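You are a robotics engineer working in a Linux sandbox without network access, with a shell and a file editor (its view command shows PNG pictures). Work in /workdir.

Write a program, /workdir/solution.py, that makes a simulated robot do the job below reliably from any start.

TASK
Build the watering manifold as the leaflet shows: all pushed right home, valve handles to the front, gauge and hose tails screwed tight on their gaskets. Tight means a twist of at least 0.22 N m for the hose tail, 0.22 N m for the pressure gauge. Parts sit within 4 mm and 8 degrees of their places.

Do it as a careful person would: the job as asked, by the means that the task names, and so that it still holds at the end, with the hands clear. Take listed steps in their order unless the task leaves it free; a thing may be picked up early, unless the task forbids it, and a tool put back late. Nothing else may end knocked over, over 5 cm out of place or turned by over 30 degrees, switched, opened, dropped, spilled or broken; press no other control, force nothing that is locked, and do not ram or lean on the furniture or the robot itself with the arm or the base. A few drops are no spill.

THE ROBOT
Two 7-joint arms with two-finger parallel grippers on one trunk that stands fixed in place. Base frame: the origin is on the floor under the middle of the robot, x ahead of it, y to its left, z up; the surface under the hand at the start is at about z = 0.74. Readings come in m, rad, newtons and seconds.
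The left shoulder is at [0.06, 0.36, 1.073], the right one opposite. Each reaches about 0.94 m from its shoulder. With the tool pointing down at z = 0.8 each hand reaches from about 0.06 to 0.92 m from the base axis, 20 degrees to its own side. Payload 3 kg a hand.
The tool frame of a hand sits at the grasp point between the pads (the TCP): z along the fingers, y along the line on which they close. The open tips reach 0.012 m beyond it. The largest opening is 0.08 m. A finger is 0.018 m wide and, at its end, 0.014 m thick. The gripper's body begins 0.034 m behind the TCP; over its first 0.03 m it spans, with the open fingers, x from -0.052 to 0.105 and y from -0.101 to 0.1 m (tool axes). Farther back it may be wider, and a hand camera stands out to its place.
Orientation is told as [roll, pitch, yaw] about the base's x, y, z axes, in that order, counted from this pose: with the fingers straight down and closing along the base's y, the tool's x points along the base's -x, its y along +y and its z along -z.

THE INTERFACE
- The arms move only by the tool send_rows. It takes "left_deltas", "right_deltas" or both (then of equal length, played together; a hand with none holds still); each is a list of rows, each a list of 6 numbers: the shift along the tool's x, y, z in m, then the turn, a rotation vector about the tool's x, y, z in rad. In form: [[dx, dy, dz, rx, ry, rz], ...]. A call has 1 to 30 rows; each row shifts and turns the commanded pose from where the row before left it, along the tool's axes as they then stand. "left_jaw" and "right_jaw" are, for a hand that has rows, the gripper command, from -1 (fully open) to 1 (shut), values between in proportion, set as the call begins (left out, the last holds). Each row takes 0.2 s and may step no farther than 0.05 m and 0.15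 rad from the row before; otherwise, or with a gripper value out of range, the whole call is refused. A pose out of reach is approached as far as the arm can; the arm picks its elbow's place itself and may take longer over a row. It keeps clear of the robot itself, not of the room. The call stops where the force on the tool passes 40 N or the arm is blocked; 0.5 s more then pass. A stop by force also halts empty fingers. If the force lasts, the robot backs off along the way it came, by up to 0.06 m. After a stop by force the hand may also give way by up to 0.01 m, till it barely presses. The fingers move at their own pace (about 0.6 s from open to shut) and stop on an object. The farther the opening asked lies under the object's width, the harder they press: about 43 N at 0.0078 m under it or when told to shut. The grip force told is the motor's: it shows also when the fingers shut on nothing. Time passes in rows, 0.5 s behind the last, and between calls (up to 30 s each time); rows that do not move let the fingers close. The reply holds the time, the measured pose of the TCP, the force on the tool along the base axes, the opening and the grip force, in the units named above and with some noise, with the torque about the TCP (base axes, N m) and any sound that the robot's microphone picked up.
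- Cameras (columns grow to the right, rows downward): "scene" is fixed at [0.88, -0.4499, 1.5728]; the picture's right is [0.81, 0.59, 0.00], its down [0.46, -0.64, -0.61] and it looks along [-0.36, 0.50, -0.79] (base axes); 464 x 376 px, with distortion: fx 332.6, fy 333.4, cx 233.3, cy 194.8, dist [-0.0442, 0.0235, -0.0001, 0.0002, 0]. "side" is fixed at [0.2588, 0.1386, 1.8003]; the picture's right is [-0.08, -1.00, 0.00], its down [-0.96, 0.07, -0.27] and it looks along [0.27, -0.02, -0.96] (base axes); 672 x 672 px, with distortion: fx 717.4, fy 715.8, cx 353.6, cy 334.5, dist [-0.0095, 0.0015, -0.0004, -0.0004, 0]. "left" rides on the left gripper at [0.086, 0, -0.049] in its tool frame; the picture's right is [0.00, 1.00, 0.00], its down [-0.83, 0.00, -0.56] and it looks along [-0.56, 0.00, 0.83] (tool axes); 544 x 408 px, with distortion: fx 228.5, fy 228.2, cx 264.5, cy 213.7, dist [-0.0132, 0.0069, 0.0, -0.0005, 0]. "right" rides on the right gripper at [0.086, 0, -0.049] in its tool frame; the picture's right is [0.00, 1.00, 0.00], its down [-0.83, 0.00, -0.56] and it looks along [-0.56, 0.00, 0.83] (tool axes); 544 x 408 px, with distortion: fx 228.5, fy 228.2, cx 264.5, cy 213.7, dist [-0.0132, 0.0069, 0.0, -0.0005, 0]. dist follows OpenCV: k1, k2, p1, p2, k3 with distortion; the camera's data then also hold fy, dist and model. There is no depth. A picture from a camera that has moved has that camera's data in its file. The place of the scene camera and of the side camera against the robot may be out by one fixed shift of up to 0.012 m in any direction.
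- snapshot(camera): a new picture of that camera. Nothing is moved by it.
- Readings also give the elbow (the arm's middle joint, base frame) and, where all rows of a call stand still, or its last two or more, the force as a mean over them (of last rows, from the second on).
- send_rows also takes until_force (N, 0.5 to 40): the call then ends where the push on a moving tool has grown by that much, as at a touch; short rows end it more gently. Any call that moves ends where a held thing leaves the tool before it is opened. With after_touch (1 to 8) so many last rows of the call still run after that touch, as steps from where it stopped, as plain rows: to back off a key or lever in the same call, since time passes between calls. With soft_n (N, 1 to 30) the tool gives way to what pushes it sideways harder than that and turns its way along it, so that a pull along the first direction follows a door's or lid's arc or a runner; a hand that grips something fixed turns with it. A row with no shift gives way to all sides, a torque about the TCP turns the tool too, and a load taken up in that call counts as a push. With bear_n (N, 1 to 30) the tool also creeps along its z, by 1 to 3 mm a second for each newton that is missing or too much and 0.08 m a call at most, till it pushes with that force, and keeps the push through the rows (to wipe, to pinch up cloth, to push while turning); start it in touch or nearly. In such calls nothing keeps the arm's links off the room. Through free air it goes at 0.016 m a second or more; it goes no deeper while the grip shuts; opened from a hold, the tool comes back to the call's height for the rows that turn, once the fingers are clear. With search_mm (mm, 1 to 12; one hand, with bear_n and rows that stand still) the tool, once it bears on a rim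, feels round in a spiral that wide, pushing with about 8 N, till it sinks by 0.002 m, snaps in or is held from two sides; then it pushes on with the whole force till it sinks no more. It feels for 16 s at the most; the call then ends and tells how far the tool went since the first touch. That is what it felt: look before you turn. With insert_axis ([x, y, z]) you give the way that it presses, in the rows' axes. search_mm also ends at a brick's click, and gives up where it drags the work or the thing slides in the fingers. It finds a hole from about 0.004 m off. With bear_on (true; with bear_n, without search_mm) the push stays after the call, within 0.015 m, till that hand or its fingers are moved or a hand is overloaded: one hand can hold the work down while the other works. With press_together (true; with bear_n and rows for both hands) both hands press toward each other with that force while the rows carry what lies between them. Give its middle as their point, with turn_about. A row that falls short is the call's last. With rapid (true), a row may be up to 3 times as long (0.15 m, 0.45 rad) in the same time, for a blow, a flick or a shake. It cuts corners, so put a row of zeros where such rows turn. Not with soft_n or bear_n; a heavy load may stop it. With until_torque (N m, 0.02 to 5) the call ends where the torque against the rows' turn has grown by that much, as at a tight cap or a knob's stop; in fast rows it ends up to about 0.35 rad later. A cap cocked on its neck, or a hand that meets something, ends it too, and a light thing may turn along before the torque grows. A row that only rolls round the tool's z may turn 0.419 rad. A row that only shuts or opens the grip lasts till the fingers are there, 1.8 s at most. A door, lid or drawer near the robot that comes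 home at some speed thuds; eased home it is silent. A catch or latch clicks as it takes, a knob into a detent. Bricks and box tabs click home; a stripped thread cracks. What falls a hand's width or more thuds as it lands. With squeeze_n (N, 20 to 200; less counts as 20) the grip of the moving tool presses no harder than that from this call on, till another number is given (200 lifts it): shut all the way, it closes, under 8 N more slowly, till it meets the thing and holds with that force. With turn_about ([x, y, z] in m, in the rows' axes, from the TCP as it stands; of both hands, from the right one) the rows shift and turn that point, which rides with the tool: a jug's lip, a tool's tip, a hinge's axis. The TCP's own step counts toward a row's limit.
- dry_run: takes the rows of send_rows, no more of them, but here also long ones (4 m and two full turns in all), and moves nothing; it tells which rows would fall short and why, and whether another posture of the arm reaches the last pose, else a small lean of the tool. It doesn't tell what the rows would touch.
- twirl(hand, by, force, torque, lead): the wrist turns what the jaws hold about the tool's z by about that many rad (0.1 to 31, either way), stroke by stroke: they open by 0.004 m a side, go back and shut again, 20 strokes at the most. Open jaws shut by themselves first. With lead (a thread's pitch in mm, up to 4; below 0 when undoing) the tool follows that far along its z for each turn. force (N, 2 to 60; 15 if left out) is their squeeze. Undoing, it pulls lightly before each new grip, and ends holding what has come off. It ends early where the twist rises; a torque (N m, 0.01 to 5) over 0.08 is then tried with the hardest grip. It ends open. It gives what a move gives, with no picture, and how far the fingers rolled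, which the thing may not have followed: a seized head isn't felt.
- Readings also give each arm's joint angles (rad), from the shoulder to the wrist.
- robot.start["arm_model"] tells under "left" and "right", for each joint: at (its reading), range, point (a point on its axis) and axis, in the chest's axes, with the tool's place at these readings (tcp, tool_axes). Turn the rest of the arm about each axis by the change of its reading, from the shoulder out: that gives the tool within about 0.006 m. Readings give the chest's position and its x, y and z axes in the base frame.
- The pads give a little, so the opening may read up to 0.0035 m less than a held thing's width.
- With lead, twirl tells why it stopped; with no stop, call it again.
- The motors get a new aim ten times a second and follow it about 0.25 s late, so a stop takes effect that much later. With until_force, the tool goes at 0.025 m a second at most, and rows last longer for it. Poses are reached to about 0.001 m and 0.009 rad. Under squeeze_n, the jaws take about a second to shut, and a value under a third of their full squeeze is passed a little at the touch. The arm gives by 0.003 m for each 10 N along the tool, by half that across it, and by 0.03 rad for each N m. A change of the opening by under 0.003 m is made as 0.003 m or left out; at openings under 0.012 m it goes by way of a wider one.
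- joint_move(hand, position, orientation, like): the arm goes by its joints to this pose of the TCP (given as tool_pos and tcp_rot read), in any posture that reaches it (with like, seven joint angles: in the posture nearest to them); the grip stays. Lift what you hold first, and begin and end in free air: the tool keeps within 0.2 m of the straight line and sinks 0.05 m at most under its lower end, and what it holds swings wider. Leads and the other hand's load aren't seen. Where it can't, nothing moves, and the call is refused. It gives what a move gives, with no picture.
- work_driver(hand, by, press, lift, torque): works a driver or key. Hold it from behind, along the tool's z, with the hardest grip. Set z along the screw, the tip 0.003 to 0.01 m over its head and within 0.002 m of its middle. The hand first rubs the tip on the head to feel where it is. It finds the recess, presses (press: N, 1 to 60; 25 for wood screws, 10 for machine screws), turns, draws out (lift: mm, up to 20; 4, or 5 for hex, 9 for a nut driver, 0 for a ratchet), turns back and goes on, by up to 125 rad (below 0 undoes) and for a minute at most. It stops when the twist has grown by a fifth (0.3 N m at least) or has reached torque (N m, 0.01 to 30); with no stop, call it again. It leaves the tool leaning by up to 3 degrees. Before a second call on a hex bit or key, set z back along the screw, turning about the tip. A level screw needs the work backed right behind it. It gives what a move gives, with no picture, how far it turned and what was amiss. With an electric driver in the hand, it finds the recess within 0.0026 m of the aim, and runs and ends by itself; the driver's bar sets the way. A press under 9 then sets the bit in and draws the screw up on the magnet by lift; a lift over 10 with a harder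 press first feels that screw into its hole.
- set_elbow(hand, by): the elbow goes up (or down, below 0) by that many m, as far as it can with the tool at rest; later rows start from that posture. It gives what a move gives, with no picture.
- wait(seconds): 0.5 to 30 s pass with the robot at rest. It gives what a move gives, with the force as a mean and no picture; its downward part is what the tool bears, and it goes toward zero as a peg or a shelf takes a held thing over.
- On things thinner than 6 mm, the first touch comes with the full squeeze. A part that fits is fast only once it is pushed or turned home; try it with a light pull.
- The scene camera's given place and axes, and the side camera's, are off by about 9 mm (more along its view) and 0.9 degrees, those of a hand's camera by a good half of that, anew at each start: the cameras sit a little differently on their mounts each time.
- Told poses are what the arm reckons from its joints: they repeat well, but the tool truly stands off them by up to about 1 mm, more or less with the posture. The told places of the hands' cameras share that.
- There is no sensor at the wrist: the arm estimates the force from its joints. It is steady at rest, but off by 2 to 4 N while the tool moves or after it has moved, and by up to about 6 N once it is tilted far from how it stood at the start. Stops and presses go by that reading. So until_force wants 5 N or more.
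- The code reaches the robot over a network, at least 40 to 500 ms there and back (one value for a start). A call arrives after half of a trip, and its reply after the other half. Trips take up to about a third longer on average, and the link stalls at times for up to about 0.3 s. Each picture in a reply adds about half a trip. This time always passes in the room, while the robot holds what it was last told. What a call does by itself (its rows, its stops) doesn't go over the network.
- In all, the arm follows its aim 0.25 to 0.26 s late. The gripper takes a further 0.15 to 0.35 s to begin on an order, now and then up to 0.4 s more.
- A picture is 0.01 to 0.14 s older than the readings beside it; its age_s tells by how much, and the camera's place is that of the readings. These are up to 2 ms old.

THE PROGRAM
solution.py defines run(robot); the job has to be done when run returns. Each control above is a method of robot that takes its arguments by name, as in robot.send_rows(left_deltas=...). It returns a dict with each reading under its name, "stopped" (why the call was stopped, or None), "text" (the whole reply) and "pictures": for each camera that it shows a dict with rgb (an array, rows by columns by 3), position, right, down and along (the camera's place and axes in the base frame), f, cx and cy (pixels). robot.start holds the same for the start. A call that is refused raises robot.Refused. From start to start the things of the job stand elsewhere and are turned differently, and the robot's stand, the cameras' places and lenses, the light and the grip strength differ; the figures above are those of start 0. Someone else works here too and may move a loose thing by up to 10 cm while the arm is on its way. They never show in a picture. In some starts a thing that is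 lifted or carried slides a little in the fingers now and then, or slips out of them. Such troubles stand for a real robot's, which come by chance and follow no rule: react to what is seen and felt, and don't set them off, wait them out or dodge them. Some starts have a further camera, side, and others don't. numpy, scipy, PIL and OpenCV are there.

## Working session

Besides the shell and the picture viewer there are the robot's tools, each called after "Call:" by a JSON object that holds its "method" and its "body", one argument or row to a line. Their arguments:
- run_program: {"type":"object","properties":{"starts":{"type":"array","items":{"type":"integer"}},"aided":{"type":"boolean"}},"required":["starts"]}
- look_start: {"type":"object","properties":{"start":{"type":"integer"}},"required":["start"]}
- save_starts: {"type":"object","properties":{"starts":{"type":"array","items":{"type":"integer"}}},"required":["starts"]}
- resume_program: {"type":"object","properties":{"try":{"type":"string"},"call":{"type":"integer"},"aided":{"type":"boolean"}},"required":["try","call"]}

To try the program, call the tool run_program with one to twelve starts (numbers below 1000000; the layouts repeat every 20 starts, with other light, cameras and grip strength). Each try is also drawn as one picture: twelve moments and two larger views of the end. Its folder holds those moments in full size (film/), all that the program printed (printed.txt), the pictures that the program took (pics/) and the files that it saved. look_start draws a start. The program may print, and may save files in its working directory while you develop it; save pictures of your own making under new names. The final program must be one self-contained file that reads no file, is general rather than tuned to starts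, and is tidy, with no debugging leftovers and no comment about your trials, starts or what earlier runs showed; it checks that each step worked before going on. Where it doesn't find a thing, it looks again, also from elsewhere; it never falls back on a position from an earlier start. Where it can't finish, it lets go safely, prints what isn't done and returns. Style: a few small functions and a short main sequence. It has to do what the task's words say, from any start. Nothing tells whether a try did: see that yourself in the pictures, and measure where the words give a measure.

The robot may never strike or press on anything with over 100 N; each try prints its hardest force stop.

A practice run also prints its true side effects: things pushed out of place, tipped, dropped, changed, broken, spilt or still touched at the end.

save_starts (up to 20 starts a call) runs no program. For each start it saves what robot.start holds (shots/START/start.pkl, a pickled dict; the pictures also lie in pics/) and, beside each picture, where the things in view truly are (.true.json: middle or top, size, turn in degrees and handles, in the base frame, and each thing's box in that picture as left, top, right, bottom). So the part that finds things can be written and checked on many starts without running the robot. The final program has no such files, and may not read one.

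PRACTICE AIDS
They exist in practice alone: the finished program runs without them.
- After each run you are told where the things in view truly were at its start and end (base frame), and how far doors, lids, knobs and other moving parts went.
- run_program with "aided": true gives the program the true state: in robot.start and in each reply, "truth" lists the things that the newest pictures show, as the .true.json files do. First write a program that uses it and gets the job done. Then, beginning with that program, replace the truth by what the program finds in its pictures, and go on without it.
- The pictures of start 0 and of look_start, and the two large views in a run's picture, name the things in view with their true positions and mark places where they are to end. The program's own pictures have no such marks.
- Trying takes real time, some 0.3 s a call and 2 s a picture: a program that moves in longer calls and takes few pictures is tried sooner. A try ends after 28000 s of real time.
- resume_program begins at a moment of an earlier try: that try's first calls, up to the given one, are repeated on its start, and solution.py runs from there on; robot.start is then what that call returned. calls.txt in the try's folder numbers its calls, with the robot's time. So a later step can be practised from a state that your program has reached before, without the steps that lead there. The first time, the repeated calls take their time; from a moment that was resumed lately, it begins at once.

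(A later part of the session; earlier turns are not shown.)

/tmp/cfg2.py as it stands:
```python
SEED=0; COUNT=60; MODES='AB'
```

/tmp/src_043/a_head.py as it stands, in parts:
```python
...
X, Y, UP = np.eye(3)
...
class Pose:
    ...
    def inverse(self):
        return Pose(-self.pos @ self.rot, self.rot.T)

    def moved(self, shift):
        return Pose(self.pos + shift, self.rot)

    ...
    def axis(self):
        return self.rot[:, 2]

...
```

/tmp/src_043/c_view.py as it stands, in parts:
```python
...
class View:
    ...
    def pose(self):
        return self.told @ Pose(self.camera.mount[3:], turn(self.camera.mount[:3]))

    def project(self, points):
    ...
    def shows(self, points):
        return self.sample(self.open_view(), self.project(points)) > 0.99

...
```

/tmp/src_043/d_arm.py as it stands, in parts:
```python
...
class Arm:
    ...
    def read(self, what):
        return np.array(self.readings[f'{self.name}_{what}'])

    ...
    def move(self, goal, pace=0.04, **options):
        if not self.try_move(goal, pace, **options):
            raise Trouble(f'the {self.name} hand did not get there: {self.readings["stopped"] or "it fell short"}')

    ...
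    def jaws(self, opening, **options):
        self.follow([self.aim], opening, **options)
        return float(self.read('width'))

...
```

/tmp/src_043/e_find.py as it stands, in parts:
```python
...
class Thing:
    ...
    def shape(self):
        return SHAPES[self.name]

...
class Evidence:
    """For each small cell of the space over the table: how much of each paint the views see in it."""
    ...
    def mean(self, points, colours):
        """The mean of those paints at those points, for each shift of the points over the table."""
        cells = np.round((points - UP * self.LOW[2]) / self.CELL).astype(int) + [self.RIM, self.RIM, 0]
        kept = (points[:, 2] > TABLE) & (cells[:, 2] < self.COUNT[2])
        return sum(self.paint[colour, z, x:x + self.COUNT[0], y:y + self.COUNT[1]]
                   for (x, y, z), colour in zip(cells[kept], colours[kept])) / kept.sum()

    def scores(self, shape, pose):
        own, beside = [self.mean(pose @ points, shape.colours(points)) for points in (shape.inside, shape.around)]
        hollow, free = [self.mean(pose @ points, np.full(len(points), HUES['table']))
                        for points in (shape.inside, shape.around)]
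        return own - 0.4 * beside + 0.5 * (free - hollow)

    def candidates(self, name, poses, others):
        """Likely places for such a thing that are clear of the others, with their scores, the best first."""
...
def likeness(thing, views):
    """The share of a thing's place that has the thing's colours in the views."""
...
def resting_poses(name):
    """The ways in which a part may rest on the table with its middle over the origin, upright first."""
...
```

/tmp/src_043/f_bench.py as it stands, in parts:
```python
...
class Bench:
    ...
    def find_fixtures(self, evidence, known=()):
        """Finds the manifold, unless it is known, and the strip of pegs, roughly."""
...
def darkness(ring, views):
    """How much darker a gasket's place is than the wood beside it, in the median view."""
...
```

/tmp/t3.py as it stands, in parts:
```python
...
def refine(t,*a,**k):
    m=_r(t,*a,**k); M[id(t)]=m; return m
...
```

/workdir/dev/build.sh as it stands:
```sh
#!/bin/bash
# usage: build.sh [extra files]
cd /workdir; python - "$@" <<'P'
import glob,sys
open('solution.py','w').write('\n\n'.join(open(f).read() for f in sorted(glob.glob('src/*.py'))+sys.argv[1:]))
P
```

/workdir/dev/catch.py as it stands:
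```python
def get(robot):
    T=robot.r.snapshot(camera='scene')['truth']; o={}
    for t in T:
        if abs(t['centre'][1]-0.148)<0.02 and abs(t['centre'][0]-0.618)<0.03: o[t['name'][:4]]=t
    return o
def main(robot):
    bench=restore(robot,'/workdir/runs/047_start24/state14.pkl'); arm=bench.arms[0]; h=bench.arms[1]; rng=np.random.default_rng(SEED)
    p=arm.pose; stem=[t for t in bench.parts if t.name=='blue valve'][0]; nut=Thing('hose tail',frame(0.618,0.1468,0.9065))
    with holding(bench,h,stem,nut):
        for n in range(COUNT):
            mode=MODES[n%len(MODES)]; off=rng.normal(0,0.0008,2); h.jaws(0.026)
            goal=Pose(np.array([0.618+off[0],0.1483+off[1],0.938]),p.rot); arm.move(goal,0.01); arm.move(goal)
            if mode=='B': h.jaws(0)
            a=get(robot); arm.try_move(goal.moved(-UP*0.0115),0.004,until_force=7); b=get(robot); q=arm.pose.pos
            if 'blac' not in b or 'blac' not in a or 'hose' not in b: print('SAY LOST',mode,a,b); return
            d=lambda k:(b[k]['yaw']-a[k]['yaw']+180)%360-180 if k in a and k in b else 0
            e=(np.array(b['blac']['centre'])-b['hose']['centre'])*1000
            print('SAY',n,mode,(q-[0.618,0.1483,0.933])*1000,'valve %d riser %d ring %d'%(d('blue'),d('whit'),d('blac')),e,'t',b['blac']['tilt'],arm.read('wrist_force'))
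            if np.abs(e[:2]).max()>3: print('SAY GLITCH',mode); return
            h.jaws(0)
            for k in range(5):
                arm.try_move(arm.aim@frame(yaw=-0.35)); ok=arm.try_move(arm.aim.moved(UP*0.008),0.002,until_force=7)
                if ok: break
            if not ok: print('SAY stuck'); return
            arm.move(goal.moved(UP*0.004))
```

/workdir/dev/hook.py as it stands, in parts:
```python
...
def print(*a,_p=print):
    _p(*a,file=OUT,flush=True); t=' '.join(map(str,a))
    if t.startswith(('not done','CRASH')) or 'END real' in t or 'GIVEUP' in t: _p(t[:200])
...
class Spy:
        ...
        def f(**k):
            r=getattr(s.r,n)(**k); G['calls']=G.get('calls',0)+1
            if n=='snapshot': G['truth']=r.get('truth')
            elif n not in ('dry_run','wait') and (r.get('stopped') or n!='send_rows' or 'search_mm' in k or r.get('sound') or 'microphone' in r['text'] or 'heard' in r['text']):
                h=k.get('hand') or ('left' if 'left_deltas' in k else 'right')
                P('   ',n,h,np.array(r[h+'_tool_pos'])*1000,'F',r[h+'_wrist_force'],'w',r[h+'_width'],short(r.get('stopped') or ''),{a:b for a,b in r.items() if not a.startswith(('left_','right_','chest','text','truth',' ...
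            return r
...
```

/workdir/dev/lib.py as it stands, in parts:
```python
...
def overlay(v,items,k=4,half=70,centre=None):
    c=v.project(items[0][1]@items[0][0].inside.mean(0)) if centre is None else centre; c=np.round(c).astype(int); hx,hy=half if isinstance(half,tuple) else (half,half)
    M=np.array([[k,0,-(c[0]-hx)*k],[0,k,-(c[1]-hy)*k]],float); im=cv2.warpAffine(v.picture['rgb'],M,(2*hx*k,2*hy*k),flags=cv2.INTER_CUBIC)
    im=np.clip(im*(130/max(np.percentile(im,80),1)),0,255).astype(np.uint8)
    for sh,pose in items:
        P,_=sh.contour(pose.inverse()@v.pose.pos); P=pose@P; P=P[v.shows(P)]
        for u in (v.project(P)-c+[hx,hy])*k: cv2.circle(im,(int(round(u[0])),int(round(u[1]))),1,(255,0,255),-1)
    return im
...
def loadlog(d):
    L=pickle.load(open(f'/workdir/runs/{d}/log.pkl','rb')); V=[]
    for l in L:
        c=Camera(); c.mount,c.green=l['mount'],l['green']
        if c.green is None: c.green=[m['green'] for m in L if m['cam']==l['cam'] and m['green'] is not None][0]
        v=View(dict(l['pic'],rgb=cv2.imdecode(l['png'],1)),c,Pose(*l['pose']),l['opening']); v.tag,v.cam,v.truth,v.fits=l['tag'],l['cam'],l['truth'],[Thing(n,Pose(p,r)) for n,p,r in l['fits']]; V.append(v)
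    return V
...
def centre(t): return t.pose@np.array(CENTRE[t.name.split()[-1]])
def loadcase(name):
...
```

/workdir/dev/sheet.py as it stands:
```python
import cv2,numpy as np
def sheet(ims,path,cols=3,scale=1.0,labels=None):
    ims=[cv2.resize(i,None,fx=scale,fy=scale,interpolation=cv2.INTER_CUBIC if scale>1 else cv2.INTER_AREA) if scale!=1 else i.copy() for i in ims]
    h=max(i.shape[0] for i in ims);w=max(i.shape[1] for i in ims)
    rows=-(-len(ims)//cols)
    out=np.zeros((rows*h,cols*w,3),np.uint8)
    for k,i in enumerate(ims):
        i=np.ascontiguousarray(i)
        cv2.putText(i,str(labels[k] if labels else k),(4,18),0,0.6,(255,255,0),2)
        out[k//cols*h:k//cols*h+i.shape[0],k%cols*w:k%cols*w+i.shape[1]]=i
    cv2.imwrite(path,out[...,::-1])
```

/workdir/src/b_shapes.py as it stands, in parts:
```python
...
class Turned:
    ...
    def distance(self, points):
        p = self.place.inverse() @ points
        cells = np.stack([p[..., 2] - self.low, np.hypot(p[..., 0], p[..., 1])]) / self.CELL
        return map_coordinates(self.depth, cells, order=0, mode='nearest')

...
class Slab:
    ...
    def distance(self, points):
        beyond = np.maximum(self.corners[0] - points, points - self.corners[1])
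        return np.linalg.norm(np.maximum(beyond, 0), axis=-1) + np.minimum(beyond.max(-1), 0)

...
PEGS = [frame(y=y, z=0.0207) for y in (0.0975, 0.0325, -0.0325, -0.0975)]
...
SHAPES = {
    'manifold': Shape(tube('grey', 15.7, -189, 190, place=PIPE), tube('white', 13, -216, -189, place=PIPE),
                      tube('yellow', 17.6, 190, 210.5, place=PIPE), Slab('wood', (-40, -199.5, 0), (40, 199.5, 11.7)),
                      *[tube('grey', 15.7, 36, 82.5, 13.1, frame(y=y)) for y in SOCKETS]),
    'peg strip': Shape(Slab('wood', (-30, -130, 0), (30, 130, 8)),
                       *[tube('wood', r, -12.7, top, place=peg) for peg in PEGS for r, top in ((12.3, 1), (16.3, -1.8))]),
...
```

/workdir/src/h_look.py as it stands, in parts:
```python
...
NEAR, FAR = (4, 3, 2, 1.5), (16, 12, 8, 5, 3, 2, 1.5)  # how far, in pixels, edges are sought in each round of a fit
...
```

Call:
{"method": "resume_program", "body": {
  "try": "047_start24",
  "call": 523,
  "aided": true
}}

```text
start 24: the program ran to its end; ended at 1001 s after 86 calls; force stops 0; side effects: mf tail is still touched; picture: runs/056_start24/film.png
truly, at the start (base frame, m): white riser middle [0.624, 0.365, 0.775], turned 35.0 degrees; red outlet valve middle [0.714, 0.268, 0.778], turned 163.0 degrees; black gasket middle [0.52, 0.236, 0.761], turned -88.0 degrees; white riser middle [0.755, 0.092, 0.775], turned -179.0 degrees; blue outlet valve middle [0.692, 0.377, 0.778], turned 166.0 degrees; black gasket middle [0.523, 0.171, 0.761], turned -88.0 degrees; white riser middle [0.393, 0.142, 0.775], turned -83.0 degrees; yellow outlet valve middle [0.417, 0.23, 0.778], turned -86.0 degrees; black gasket middle [0.525, 0.106, 0.761], turned -88.0 degrees; white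 riser middle [0.46, 0.317, 0.775], turned 35.0 degrees; threaded adaptor middle [0.356, 0.065, 0.765], turned -55.0 degrees; black gasket middle [0.528, 0.041, 0.761], turned -88.0 degrees; grey stop end middle [0.729, 0.031, 0.754], turned 69.0 degrees; hose tail middle [0.449, 0.064, 0.761], turned -100.0 degrees; hose tail middle [0.517, -0.079, 0.754], turned 7.0 degrees; hose tail middle [0.365, -0.111, 0.754], turned -162.0 degrees
truly, at the end (base frame, m): white riser middle [0.618, 0.243, 0.83], turned 0.0 degrees; red outlet valve middle [0.608, 0.243, 0.879], turned -90.0 degrees; black gasket middle [0.618, 0.147, 0.905], turned -104.0 degrees; white riser middle [0.618, -0.042, 0.83], turned 165.0 degrees; blue outlet valve middle [0.607, 0.147, 0.879], turned -89.0 degrees; black gasket middle [0.618, 0.053, 0.905], turned -135.0 degrees; white riser middle [0.618, 0.053, 0.83], turned -112.0 degrees; yellow outlet valve middle [0.607, 0.052, 0.879], turned -89.0 degrees; black gasket middle [0.618, 0.242, 0.905], turned -79.0 degrees; white riser middle [0.618, 0.147, 0.83], turned 14.0 degrees; threaded adaptor middle [0.618, -0.042, 0.866], turned -54.0 degrees; black gasket middle [0.618, -0.042, 0.879], turned -105.0 degrees; grey stop end middle [0.618, -0.109, 0.776], turned 180.0 degrees; hose tail middle [0.618, 0.243, 0.928], turned -97.0 degrees; hose tail middle [0.614, 0.15, 0.938], turned 86.0 degrees; hose tail middle [0.365, -0.111, 0.754], turned -162.0 degrees
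1001 #538 END real 111
```

```bash
cd /workdir; grep -E "SAY|CRASH" runs/056_start24/full.txt | cut -c1-300 | sort -k3,3 -s
```

```text
SAY 0 A [ 0.1  0.1 -0.1] valve -1 riser -3 ring 9 [  0.   0. -31.] t 0 [-0.1 -0.8  2. ]
SAY 2 A [ 0.4 -0.4 -0.5] valve -4 riser -3 ring -6 [  0.  -1. -31.] t 1 [ 0.8 -0.9  0.6]
SAY 4 A [-0.2 -0.9 -0.9] valve -2 riser -3 ring -17 [  0.   0. -31.] t 0 [ 1.9 -1.3  1.2]
SAY 6 A [-1.8  0.   1.3] valve 0 riser 0 ring 0 [  4.  -3. -33.] t 0 [ 0.9 -1.5 -0.4]
SAY GLITCH A
SAY 1 B [ 0.1  0.3 -0.3] valve 0 riser 0 ring 0 [  0.   0. -31.] t 0 [-1.  -0.7  1.4]
SAY 3 B [ 0.4  0.  -0.5] valve 1 riser 1 ring 7 [ -1.   0. -31.] t 1 [-0.7 -2.1  1.3]
SAY 5 B [0.2 0.1 1.1] valve 0 riser 0 ring 0 [  2.  -2. -33.] t 0 [-0.2 -1.   1.4]
```

```bash
cd /workdir && python - <<'P'
s=open('dev/catch.py').read()
s=s.replace("""            goal=Pose(np.array([0.618+off[0],0.1483+off[1],0.938]),p.rot); arm.move(goal,0.01); arm.move(goal)
""","""            goal=Pose(np.array([0.618+off[0],0.1483+off[1],0.938]),p.rot); arm.move(goal,0.01); a=get(robot)
            g=np.array(a['hose']['centre'])-arm.pose.pos-[0,0,0.0033]; goal=goal.moved(-g*(np.abs(g)>0.0007)); arm.move(goal)
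""")
s=s.replace("""(q-[0.618,0.1483,0.933])*1000,""","""off*1000,g*1000,'z%d t%d'%(b['hose']['centre'][2]*1000,a['hose']['tilt']),""")
s=s.replace("""            if np.abs(e[:2]).max()>3: print('SAY GLITCH',mode); return
            h.jaws(0)
""","""            if np.abs(np.array(b['blac']['centre'])-[0.618,0.148,0.905]).max()>0.0035: print('SAY GLITCH',mode); return
            h.jaws(0)
            if b['hose']['centre'][2]<0.9375: arm.jaws(0.042); arm.move(Pose(np.array([0.618,0.1483,0.933]),p.rot)); arm.jaws(0)
""")
open('dev/catch.py','w').write(s)
P
dev/build.sh dev/hook.py /tmp/cfg2.py dev/catch.py
```

```text
(no output)
```

Call:
{"method": "resume_program", "body": {
  "try": "047_start24",
  "call": 523,
  "aided": true
}}

```text
start 24: the program ran to its end; ended at 1763 s after 883 calls; force stops 0; side effects: mf tail is still touched; picture: runs/057_start24/film.png
truly, at the start (base frame, m): white riser middle [0.624, 0.365, 0.775], turned 35.0 degrees; red outlet valve middle [0.714, 0.268, 0.778], turned 163.0 degrees; black gasket middle [0.52, 0.236, 0.761], turned -88.0 degrees; white riser middle [0.755, 0.092, 0.775], turned -179.0 degrees; blue outlet valve middle [0.692, 0.377, 0.778], turned 166.0 degrees; black gasket middle [0.523, 0.171, 0.761], turned -88.0 degrees; white riser middle [0.393, 0.142, 0.775], turned -83.0 degrees; yellow outlet valve middle [0.417, 0.23, 0.778], turned -86.0 degrees; black gasket middle [0.525, 0.106, 0.761], turned -88.0 degrees; white riser middle [0.46, 0.317, 0.775], turned 35.0 degrees; threaded adaptor middle [0.356, 0.065, 0.765], turned -55.0 degrees; black gasket middle [0.528, 0.041, 0.761], turned -88.0 degrees; grey stop end middle [0.729, 0.031, 0.754], turned 69.0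 degrees; hose tail middle [0.449, 0.064, 0.761], turned -100.0 degrees; hose tail middle [0.517, -0.079, 0.754], turned 7.0 degrees; hose tail middle [0.365, -0.111, 0.754], turned -162.0 degrees
truly, at the end (base frame, m): white riser middle [0.618, 0.243, 0.83], turned 0.0 degrees; red outlet valve middle [0.608, 0.243, 0.879], turned -90.0 degrees; black gasket middle [0.618, 0.148, 0.905], turned -102.0 degrees; white riser middle [0.618, -0.042, 0.83], turned 165.0 degrees; blue outlet valve middle [0.607, 0.147, 0.879], turned -86.0 degrees; black gasket middle [0.618, 0.053, 0.905], turned -135.0 degrees; white riser middle [0.618, 0.053, 0.83], turned -112.0 degrees; yellow outlet valve middle [0.607, 0.052, 0.879], turned -89.0 degrees; black gasket middle [0.618, 0.242, 0.905], turned -79.0 degrees; white riser middle [0.618, 0.148, 0.83], turned 17.0 degrees; threaded adaptor middle [0.618, -0.042, 0.866], turned -54.0 degrees; black gasket middle [0.618, -0.042, 0.879], turned -105.0 degrees; grey stop end middle [0.618, -0.109, 0.776], turned 180.0 degrees; hose tail middle [0.618, 0.243, 0.928], turned -97.0 degrees; hose tail middle [0.618, 0.15, 0.946], turned -59.0 degrees; hose tail middle [0.365, -0.111, 0.754], turned -162.0 degrees
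1763 #1169 END real 1419
```

```bash
cd /workdir; grep -E "SAY|CRASH" runs/057_start24/full.txt | cut -c1-300 | sort -k3,3 -s | sed -E 's/ +/ /g; s/\[[^]]*\]$//' | cut -c4-
```

```text
 0 A [ 0.1 -0.1] [ 0.1 0.1 -0. ] z936 t0 valve -1 riser -1 ring 2 [ -1. 0. -31.] t 0 
 2 A [-0.4 0.3] [-0.6 0.6 0.7] z936 t1 valve -2 riser -1 ring 1 [ 0. -1. -31.] t 1 
 4 A [-0.6 -1. ] [ 0.1 -0.3 0.8] z936 t1 valve 0 riser -1 ring 3 [ -1. 0. -31.] t 0 
 6 A [-1.9 -0.2] [-2. 1.7 -0.3] z936 t1 valve -1 riser -3 ring 3 [ 0. 0. -31.] t 0 
 8 A [-0.4 -0.3] [ 0. -0.2 -0.1] z936 t0 valve -1 riser -3 ring -6 [ 0. 0. -31.] t 1 
 10 A [-0.1 1.1] [-1.8 1.3 0.4] z936 t2 valve -2 riser -1 ring 0 [ 0. 0. -31.] t 1 
 12 A [0.7 0.1] [ 0. -0.2 -0.3] z936 t1 valve -1 riser -1 ring -5 [ 1. 0. -31.] t 0 
 14 A [-0.4 0.2] [-0.5 0.4 0.2] z936 t0 valve -1 riser -1 ring 15 [ 0. 0. -31.] t 1 
 16 A [-0.1 0.4] [-1. 0.9 -0. ] z936 t1 valve 0 riser -1 ring 0 [ 0. 0. -31.] t 0 
 18 A [-0.5 -0.1] [0.4 0.2 0.1] z936 t0 valve 0 riser -3 ring -13 [ 0. 1. -31.] t 0 
 20 A [-1. 1.2] [ 0.2 -0.7 -0. ] z936 t1 valve -3 riser -1 ring 17 [ 0. 0. -31.] t 1 
 22 A [ 0.2 -0.3] [-0.4 -0.2 0.7] z936 t1 valve 0 riser 0 ring 0 [ 1. 1. -31.] t 0 
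 24 A [1.4 1.1] [-0.6 0.1 0.1] z936 t1 valve -2 riser -2 ring -1 [ 0. 0. -31.] t 1 
 26 A [-0. 0.5] [-1.5 0.9 0.6] z936 t0 valve -1 riser 0 ring -1 [ 0. 0. -31.] t 0 
 28 A [0.3 0.6] [-1.1 0.4 0.2] z936 t1 valve -1 riser -3 ring -12 [ 1. 0. -31.] t 1 
 30 A [-0.3 -0.9] [-1.5 0.5 0.2] z936 t1 valve 0 riser 0 ring 0 [ 0. 0. -31.] t 1 
 32 A [ 0.3 -0.2] [ 0. -0.1 -0.6] z936 t0 valve -1 riser 0 ring 1 [ 0. 1. -31.] t 0 
 34 A [ 0.5 -1.8] [-0.8 -0.2 0.7] z936 t1 valve 1 riser 0 ring 3 [ 0. 0. -31.] t 0 
 36 A [ 0.8 -0.5] [-0.6 0.4 0.4] z936 t1 valve 0 riser 1 ring 0 [ 0. 0. -31.] t 0 
 38 A [-0.5 0.7] [-0.3 -0.5 -0. ] z936 t0 valve -2 riser -2 ring -1 [ 0. -1. -31.] t 1 
 40 A [ 0.2 -0.5] [ 0.1 0.3 -0.1] z936 t0 valve 0 riser 0 ring -1 [ 0. 1. -31.] t 0 
 42 A [-1. 0.5] [-0.1 0.3 -0.6] z936 t0 valve -1 riser -7 ring 15 [ 0. 0. -31.] t 1 
 44 A [-0.6 1.4] [ 2.7 -2.7 1.1] z938 t1 valve 0 riser 0 ring 0 [ 2. -2. -33.] t 0 
 46 A [-0.3 -0.6] [-0.4 -0.3 -0.2] z936 t0 valve 0 riser 0 ring -3 [ -1. -1. -31.] t 0 
 48 A [ 0.1 -0.5] [-0.6 0.2 0.1] z936 t1 valve 3 riser 0 ring 15 [ 0. 0. -31.] t 0 
 50 A [0.4 0.8] [-1.3 1.1 -0.7] z936 t1 valve -1 riser -2 ring 3 [ 0. 1. -31.] t 0 
 52 A [ 0.7 -1. ] [-0.8 0.7 0.1] z936 t1 valve 0 riser -1 ring 1 [ -1. 0. -31.] t 0 
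 54 A [-1.8 0.3] [-0.7 0.2 -0.3] z938 t1 valve -6 riser -7 ring 1 [ -1. 0. -32.] t 1 
 56 A [-0.1 0.2] [-1.5 1. 0.4] z936 t1 valve 0 riser -1 ring 0 [ 0. 0. -31.] t 0 
 58 A [1.1 0.6] [-1.3 1.2 0.1] z936 t1 valve -1 riser -3 ring -4 [ 0. -1. -31.] t 1 
 1 B [0.5 0.1] [-0.2 0.1 -0. ] z936 t0 valve 0 riser 0 ring 0 [ -1. 0. -31.] t 0 
 3 B [1. 0.8] [-0.1 0.5 0.1] z936 t0 valve 0 riser 0 ring 1 [ 0. -1. -31.] t 0 
 5 B [-0.5 0. ] [ 0.2 0.3 -0.9] z936 t0 valve 0 riser 0 ring 1 [ 0. 0. -31.] t 1 
 7 B [-1. -0.6] [-1.7 1.2 -0.4] z936 t1 valve 0 riser 0 ring -3 [ 0. 0. -31.] t 0 
 9 B [0.3 0.8] [-0.8 0.8 0.2] z936 t1 valve 0 riser -3 ring 1 [ 0. -1. -31.] t 1 
 11 B [-0.5 0.3] [-1.4 1.1 -0.7] z936 t0 valve 0 riser 0 ring 0 [ 0. 0. -31.] t 0 
 13 B [-0.6 -0.7] [ 0.3 -0.6 0.1] z936 t0 valve 0 riser 0 ring 0 [ 0. 1. -31.] t 0 
 15 B [-0.8 -0.2] [-0.2 0.3 0.3] z936 t0 valve 0 riser 0 ring 0 [ 0. 0. -31.] t 1 
 17 B [0.2 0.3] [ 0.3 -0.1 -0.4] z936 t1 valve -1 riser 0 ring 0 [ 0. 0. -31.] t 0 
 19 B [0.6 1.2] [-0.9 0.5 -0.7] z936 t1 valve 0 riser 0 ring -20 [ 0. 0. -31.] t 1 
 21 B [1.1 0.6] [-0.7 1. -0.7] z936 t1 valve 1 riser 0 ring 1 [ 0. 1. -31.] t 1 
 23 B [1.2 1.6] [-1.2 0.5 -0.9] z936 t1 valve 1 riser 0 ring -7 [ -1. -1. -31.] t 1 
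 25 B [ 0.3 -1. ] [-0.6 -0.2 -0. ] z936 t0 valve 0 riser 1 ring -1 [ 0. -1. -31.] t 1 
 27 B [-1. 0.3] [0.2 0.5 0.6] z936 t1 valve 0 riser -3 ring 13 [ 0. 0. -31.] t 1 
 29 B [-0.9 -0.5] [-0.3 0.2 0.2] z936 t1 valve -1 riser -1 ring 0 [ 1. 0. -31.] t 1 
 31 B [ 1.4 -0.4] [-1.3 1.4 -0.7] z936 t1 valve 0 riser -2 ring 1 [ 0. 1. -31.] t 1 
 33 B [1.3 1.1] [-0.6 -0.2 -0. ] z936 t1 valve -1 riser -1 ring -22 [ 0. 0. -31.] t 1 
 35 B [0. 0.5] [-0.2 0.2 0.5] z936 t1 valve 0 riser 0 ring 1 [ 0. 0. -31.] t 0 
 37 B [ 1.5 -1.1] [-1.1 0.8 -0.2] z936 t0 valve 1 riser 0 ring 2 [ 0. 1. -31.] t 0 
 39 B [0. 1.6] [-0.7 1.1 0.3] z936 t0 valve 0 riser 0 ring 0 [ 0. 0. -31.] t 0 
 41 B [-0.3 -0.9] [-0.2 0.3 -0.8] z936 t1 valve -1 riser 0 ring 4 [ 0. 0. -31.] t 1 
 43 B [0.5 1. ] [-1.3 0.4 0.2] z936 t1 valve 0 riser 2 ring 4 [ 0. 0. -31.] t 1 
 45 B [-0.2 1.3] [ 1.9 -2.1 -0. ] z936 t0 valve 0 riser 0 ring -2 [ 0. 0. -31.] t 1 
 47 B [0.2 0.8] [-1.8 2. 0.3] z936 t1 valve 0 riser 0 ring -11 [ 1. -1. -31.] t 0 
 49 B [-1.1 -1.1] [-0.6 0.4 -0.5] z936 t1 valve 0 riser 1 ring -9 [ 1. -1. -31.] t 1 
 51 B [-0.1 -0.9] [-0.4 0.5 0.1] z936 t0 valve 1 riser 2 ring -2 [ 0. 0. -31.] t 0 
 53 B [-0.6 0.5] [-0.2 -0.4 0.8] z936 t0 valve 0 riser 1 ring -4 [ 0. 0. -31.] t 1 
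 55 B [-0.5 0.1] [-0.2 0.1 0.7] z936 t1 valve 0 riser 2 ring -9 [ 0. 1. -31.] t 1 
 57 B [ 0.6 -0.6] [0.3 0.6 0.3] z936 t0 valve 0 riser 0 ring 0 [ 0. 0. -31.] t 0 
 59 B [0.7 0.9] [-1.4 0.6 0.1] z936 t1 valve 0 riser 0 ring -9 [ 0. 0. -31.] t 1 
```

```bash
cd /workdir && cat dev/mkbench.py; python dev/mkbench.py 047_start22 047_start26; ls dev/cases | grep 047; cat > /tmp/t1.py <<'P'
exec(open('/workdir/dev/lib.py').read())
V=loadlog('047_start26'); ims=[]
for k in range(63,77):
    v=V[k]; T=[t for t in v.truth or [] if 'gasket' in t['name'] and abs(t['centre'][1]+0.09)<0.02]; print(k,v.tag,T)
    p=np.array([0.512,-0.096,0.759])
    if v.shows(p[None])[0]: ims.append(overlay(v,[],k=5,half=40,centre=v.project(p)))
ims=(ims+[ims[0]*0]*8)[:8]
cv2.imwrite('/workdir/v/a.png',np.vstack([np.hstack(ims[:4]),np.hstack(ims[4:])])[...,::-1])
P
python /tmp/t1.py
```

```text
# collects the surveys of logged runs as detection cases
exec(open('/workdir/dev/lib.py').read())
import re,os,collections
os.makedirs('/workdir/dev/cases',exist_ok=True)
for d in sys.argv[1:]:
    L=pickle.load(open(f'/workdir/runs/{d}/log.pkl','rb')); step=None; seen=collections.Counter()
    for line in open(f'/workdir/runs/{d}/full.txt'):
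        m=re.search(r'STEP (\d+)',line)
        if m: step=int(m.group(1))
        m=re.search(r' survey .* v(\d+)$',line.strip())
        if m and step is not None:
            k=int(m.group(1)); ls=[l for l in L[k:k+10] if l['tag']=='look_from' and l['pose'][0][2]>1.03]; T={}
            for l in ls:
                for t in l['truth'] or []:
                    if t['name'] in NAMES: T[(t['name'],*np.round(np.array(t['centre'])/0.004))]=t
            U=[]
            for t in T.values():
                if not any(u['name']==t['name'] and np.linalg.norm(np.subtract(u['centre'],t['centre']))<0.012 for u in U): U.append(t)
            sig=tuple(sorted((t['name'],*np.round(np.array(t['centre'])/0.01)) for t in U)); seen[sig]+=1
            if seen[sig]<=2: pickle.dump(dict(run=d,step=step,logs=ls,truth=U),open(f'/workdir/dev/cases/{d}_v{k:03d}.pkl','wb'))
047_start22_v030.pkl
047_start22_v054.pkl
047_start22_v069.pkl
047_start22_v101.pkl
047_start22_v138.pkl
047_start22_v152.pkl
047_start26_v066.pkl
047_start26_v083.pkl
047_start26_v094.pkl
63 take [{'name': 'black gasket', 'centre': [0.515, -0.088, 0.761], 'size': [0.034, 0.034, 0.004], 'yaw': -84.0, 'tilt': 0, 'foot_top_z': [0.759, 0.762]}]
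64 pinch [{'name': 'black gasket', 'centre': [0.515, -0.088, 0.761], 'size': [0.034, 0.034, 0.004], 'yaw': -83.0, 'tilt': 0, 'foot_top_z': [0.759, 0.762]}]
65 feel_for_gasket [{'name': 'black gasket', 'centre': [0.513, -0.095, 0.759], 'size': [0.034, 0.034, 0.004], 'yaw': -81.0, 'tilt': 34, 'foot_top_z': [0.745, 0.773]}]
66 look_from [{'name': 'black gasket', 'centre': [0.513, -0.095, 0.759], 'size': [0.034, 0.034, 0.004], 'yaw': -81.0, 'tilt': 34, 'foot_top_z': [0.745, 0.773]}]
67 look_from [{'name': 'black gasket', 'centre': [0.513, -0.095, 0.759], 'size': [0.034, 0.034, 0.004], 'yaw': -81.0, 'tilt': 34, 'foot_top_z': [0.745, 0.773]}]
68 look_from [{'name': 'black gasket', 'centre': [0.513, -0.095, 0.759], 'size': [0.034, 0.034, 0.004], 'yaw': -81.0, 'tilt': 34, 'foot_top_z': [0.745, 0.773]}]
69 look_from [{'name': 'black gasket', 'centre': [0.513, -0.095, 0.759], 'size': [0.034, 0.034, 0.004], 'yaw': -81.0, 'tilt': 34, 'foot_top_z': [0.745, 0.773]}]
70 look_from [{'name': 'black gasket', 'centre': [0.513, -0.095, 0.759], 'size': [0.034, 0.034, 0.004], 'yaw': -81.0, 'tilt': 34, 'foot_top_z': [0.745, 0.773]}]
71 look_from [{'name': 'black gasket', 'centre': [0.513, -0.095, 0.759], 'size': [0.034, 0.034, 0.004], 'yaw': -81.0, 'tilt': 34, 'foot_top_z': [0.745, 0.773]}]
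72 look_from [{'name': 'black gasket', 'centre': [0.513, -0.095, 0.759], 'size': [0.034, 0.034, 0.004], 'yaw': -81.0, 'tilt': 34, 'foot_top_z': [0.745, 0.773]}]
73 look_from [{'name': 'black gasket', 'centre': [0.513, -0.095, 0.759], 'size': [0.034, 0.034, 0.004], 'yaw': -81.0, 'tilt': 34, 'foot_top_z': [0.745, 0.773]}]
74 look_from [{'name': 'black gasket', 'centre': [0.513, -0.095, 0.759], 'size': [0.034, 0.034, 0.004], 'yaw': -81.0, 'tilt': 34, 'foot_top_z': [0.745, 0.773]}]
75 look_from [{'name': 'black gasket', 'centre': [0.513, -0.095, 0.759], 'size': [0.034, 0.034, 0.004], 'yaw': -81.0, 'tilt': 34, 'foot_top_z': [0.745, 0.773]}]
76 take [{'name': 'black gasket', 'centre': [0.513, -0.095, 0.759], 'size': [0.034, 0.034, 0.004], 'yaw': -81.0, 'tilt': 34, 'foot_top_z': [0.745, 0.773]}]
```

View /workdir/v/a.png

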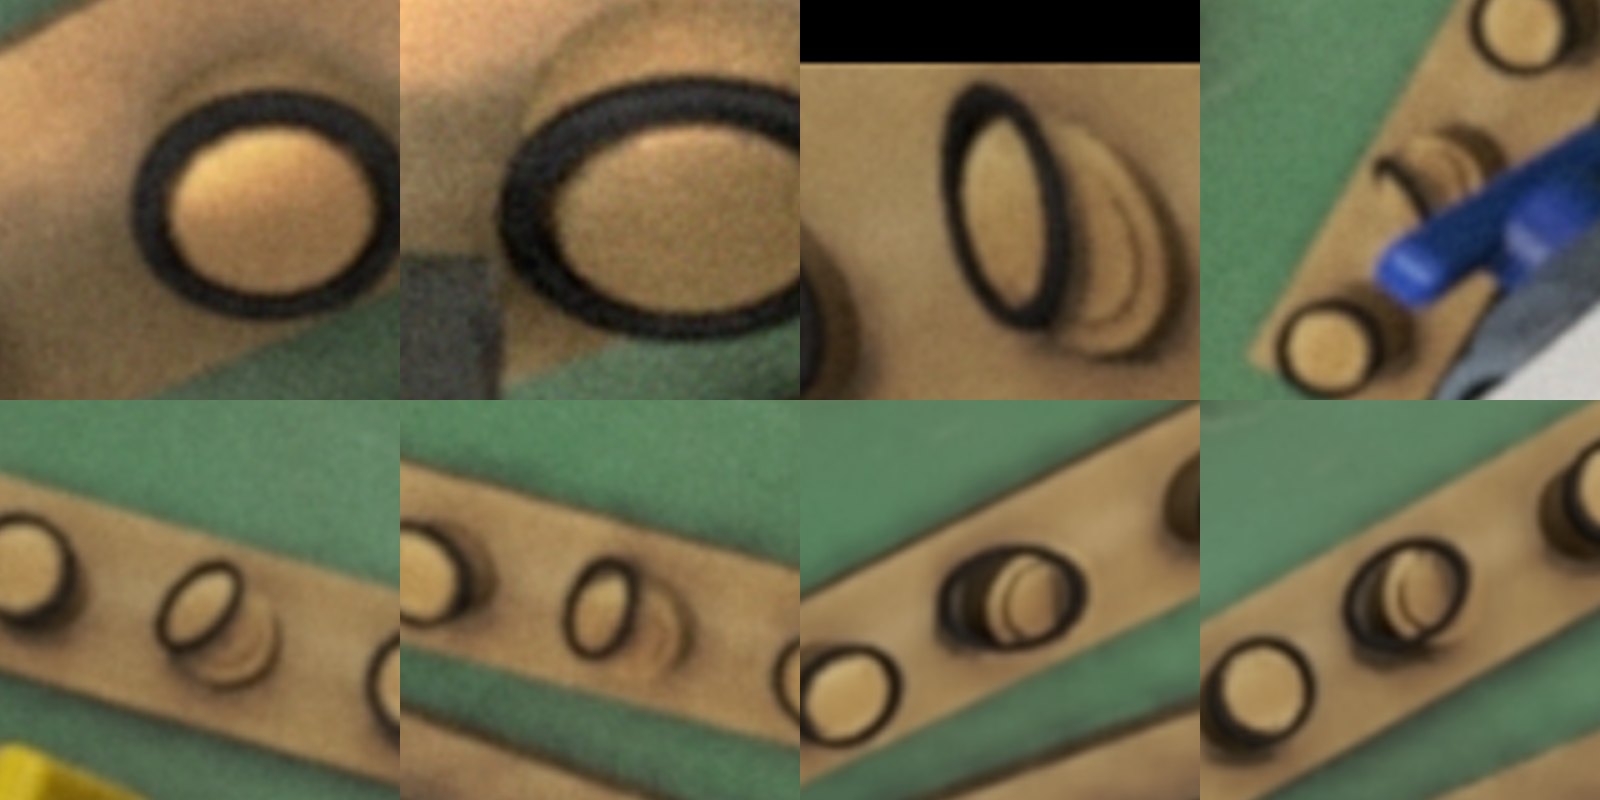

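```bash
cd /workdir && cat > /tmp/t4.py <<'P'
exec(open('/workdir/dev/lib.py').read())
for name in sys.argv[1:]:
    b,V,T=loadcase(name); E=Evidence(V); b.find_fixtures(E,known=b.fixtures[:1]); refine(b.fixtures[1],V,FAR)
    for u in T:
        if u['name']!='gasket' or (u['tilt']<3 and abs(u['centre'][2]-0.761)<0.001) or u['centre'][2]<0.7: continue
        out=[]
        for level in (0,0.01):
            poses=[p.moved(UP*level) for p in resting_poses('gasket')]; S=np.array([E.scores(SHAPES['gasket'],p)-0.1*(p.axis[2]<0.9) for p in poses])
            c=np.round((np.array(u['centre'])-E.LOW)/E.CELL).astype(int); W=S[:,c[0]-2:c[0]+3,c[1]-2:c[1]+3]; k,i,j=np.unravel_index(W.argmax(),W.shape)
            t=Thing('gasket',poses[k].moved(E.ground[c[0]-2+i,c[1]-2+j]*[1,1,0])); ov=[np.mean(o.shape.distance(o.pose.inverse()@t.pose@t.shape.inside)<0.001) for o in b.fixtures]; l0=likeness(t,V)
            m=refine(t,V,(8,6,4,3,2,1.5),(0.004,0.004,0.004,0.15,0.15,0.3)); ov2=[np.mean(o.shape.distance(o.pose.inverse()@t.pose@t.shape.inside)<0.001) for o in b.fixtures]
            out.append('L%d s%.2f rank%d t%d ov%.2f l%.2f -> m%.2f e%.0f t%d ov%.2f l%.2f'%(level*100,W.max(),(S.max(0)>W.max()).sum(),np.degrees(poses[k].tilt),max(ov),l0,m,np.linalg.norm(t.pose.pos-u['centre'])*1000,np.degrees(t.pose.tilt),max(ov2),likeness(t,V)))
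        print(name,u['centre'],u['tilt'],' | '.join(out))
P
python /tmp/t4.py $(ls dev/cases | sed 's/.pkl//' | grep -E "047_start26|043" | awk 'NR%2==0') > /tmp/o1.txt & python /tmp/t4.py $(ls dev/cases | sed 's/.pkl//' | grep -E "047_start26|043" | awk 'NR%2==1') > /tmp/o2.txt; wait; cat /tmp/o1.txt /tmp/o2.txt | sort
```

```text
043_start1_v241 [0.436, -0.239, 0.758] 90 L0 s0.58 rank44 t89 ov0.00 l0.69 -> m0.77 e3 t88 ov0.00 l0.82 | L1 s0.38 rank1861 t17 ov0.00 l0.37 -> m0.36 e9 t23 ov0.00 l0.28
043_start1_v263 [0.436, -0.239, 0.758] 90 L0 s0.57 rank48 t89 ov0.00 l0.66 -> m0.75 e3 t88 ov0.00 l0.82 | L1 s0.39 rank1332 t17 ov0.00 l0.37 -> m0.38 e8 t17 ov0.00 l0.41
043_start1_v285 [0.436, -0.239, 0.758] 90 L0 s0.58 rank27 t89 ov0.00 l0.60 -> m0.74 e3 t91 ov0.00 l0.84 | L1 s0.40 rank1379 t17 ov0.00 l0.37 -> m0.37 e8 t22 ov0.00 l0.43
043_start1_v297 [0.436, -0.239, 0.758] 90 L0 s0.60 rank1 t89 ov0.00 l0.69 -> m0.77 e4 t88 ov0.00 l0.84 | L1 s0.35 rank2149 t17 ov0.00 l0.34 -> m0.61 e6 t72 ov0.00 l0.60
043_start4_v123 [0.522, 0.216, 0.759] 34 L0 s0.41 rank1648 t89 ov0.40 l0.55 -> m0.50 e6 t88 ov0.33 l0.51 | L1 s0.45 rank840 t34 ov0.00 l0.67 -> m0.82 e1 t32 ov0.00 l0.74
043_start4_v136 [0.522, 0.221, 0.76] 40 L0 s0.49 rank426 t89 ov0.53 l0.69 -> m0.59 e7 t99 ov0.40 l0.73 | L1 s0.56 rank21 t89 ov0.33 l0.62 -> m0.56 e11 t90 ov0.30 l0.61
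043_start4_v162 [0.545, 0.055, 0.758] 29 L0 s0.43 rank1442 t17 ov0.77 l0.32 -> m0.67 e4 t8 ov0.47 l0.49 | L1 s0.60 rank9 t17 ov0.23 l0.66 -> m0.79 e1 t28 ov0.00 l0.75
043_start4_v175 [0.531, 0.214, 0.758] 156 L0 s0.59 rank13 t17 ov0.70 l0.57 -> m0.71 e17 t1 ov0.10 l0.72 | L1 s0.57 rank11 t17 ov0.20 l0.65 -> m0.74 e1 t23 ov0.00 l0.80
043_start4_v175 [0.54, 0.051, 0.759] 32 L0 s0.47 rank864 t17 ov0.80 l0.56 -> m0.53 e12 t13 ov0.47 l0.59 | L1 s0.64 rank3 t17 ov0.40 l0.67 -> m0.85 e2 t33 ov0.00 l0.88
043_start4_v175 [0.543, 0.205, 0.75] 0 L0 s0.59 rank13 t17 ov0.70 l0.57 -> m0.71 e1 t1 ov0.10 l0.72 | L1 s0.55 rank20 t0 ov0.00 l0.68 -> m0.72 e1 t2 ov0.17 l0.79
043_start4_v186 [0.531, 0.214, 0.758] 156 L0 s0.53 rank225 t17 ov0.67 l0.51 -> m0.75 e18 t0 ov0.17 l0.65 | L1 s0.56 rank3 t17 ov0.20 l0.62 -> m0.69 e1 t23 ov0.03 l0.77
043_start4_v186 [0.54, 0.051, 0.759] 32 L0 s0.44 rank1259 t89 ov0.33 l0.53 -> m0.52 e11 t78 ov0.33 l0.52 | L1 s0.60 rank0 t17 ov0.37 l0.65 -> m0.79 e1 t30 ov0.00 l0.83
043_start4_v186 [0.543, 0.205, 0.75] 0 L0 s0.53 rank225 t17 ov0.67 l0.51 -> m0.75 e1 t0 ov0.17 l0.65 | L1 s0.51 rank119 t17 ov0.00 l0.63 -> m0.60 e17 t14 ov0.00 l0.66
047_start26_v066 [0.513, -0.095, 0.759] 34 L0 s0.40 rank1690 t89 ov0.40 l0.55 -> m0.42 e2 t89 ov0.40 l0.53 | L1 s0.57 rank3 t18 ov0.33 l0.62 -> m0.76 e1 t32 ov0.00 l0.77
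047_start26_v083 [0.512, -0.096, 0.759] 33 L0 s0.44 rank1163 t59 ov0.63 l0.58 -> m0.74 e3 t38 ov0.37 l0.86 | L1 s0.59 rank0 t18 ov0.37 l0.64 -> m0.79 e1 t29 ov0.07 l0.84
047_start26_v094 [0.512, -0.096, 0.759] 33 L0 s0.46 rank926 t89 ov0.40 l0.64 -> m0.53 e1 t71 ov0.40 l0.61 | L1 s0.61 rank2 t18 ov0.37 l0.69 -> m0.82 e1 t32 ov0.00 l0.87
```

```bash
cd /workdir && cat > dev/t_cand.py <<'P'
exec(open('/workdir/dev/lib.py').read())
import os
names=sorted(f[:-4] for f in os.listdir('/workdir/dev/cases')); part=int(sys.argv[1]); R=[]
def ovl(t,o,d): return np.mean(o.shape.distance(o.pose.inverse()@t.pose@t.shape.inside)<d)
def overlap(t,o): return ovl(t,o,0.001)>0.5
for name in names[part::2]:
    b,V,T=loadcase(name)
    if not T: continue
    E=Evidence(V); b.find_fixtures(E,known=b.fixtures[:1]); refine(b.fixtures[1],V,FAR)
    odd=[u for u in T if u['centre'][2]>0.7 and not ((u['tilt']<3 and (u['name']!='gasket' or abs(u['centre'][2]-0.761)<0.0015)) or (u['name']=='hose tail' and abs(u['tilt']-112)<3))]
    rings=[Thing('gasket',b.fixtures[1].pose@peg) for peg in PEGS]; rings=[r for r in rings if darkness(r,V)>0.4]
    known=b.fixtures+[p for p in b.parts if p.mounted]+rings
    for n in sorted({u['name'] for u in odd}):
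        for level in (0,0.01):
            poses=[p.moved(UP*level) for p in resting_poses(n)]
            for rank,(s,t) in enumerate(itertools.islice(E.candidates(n,poses,known),8)):
                o0=max(ovl(t,o,0.001) for o in known); m0=refine(t,V); l0=likeness(t,V); o1=max(ovl(t,o,0.001) for o in known); u=replace(t); m1=refine(u,V,(8,6,4,3,2,1.5),(0.004,0.004,0.004,0.15,0.15,0.3))
                R.append(dict(case=name,name=n,level=level,rank=rank,s=s,o0=o0,m0=m0,l0=l0,o1=o1,c0=centre(t),t0=np.degrees(t.pose.tilt),m1=m1,l1=likeness(u,V),o2=max(ovl(u,o,0.001) for o in known),c1=centre(u),t1=np.degrees(u.pose.tilt),T=T,odd=odd))
pickle.dump(R,open(f'/tmp/cand{part}.pkl','wb'))
P
export OMP_NUM_THREADS=1 OPENBLAS_NUM_THREADS=1; time (python dev/t_cand.py 0 & python dev/t_cand.py 1; wait)
```

```text
real	4m11.354s
user	7m35.844s
sys	0m6.248s
```

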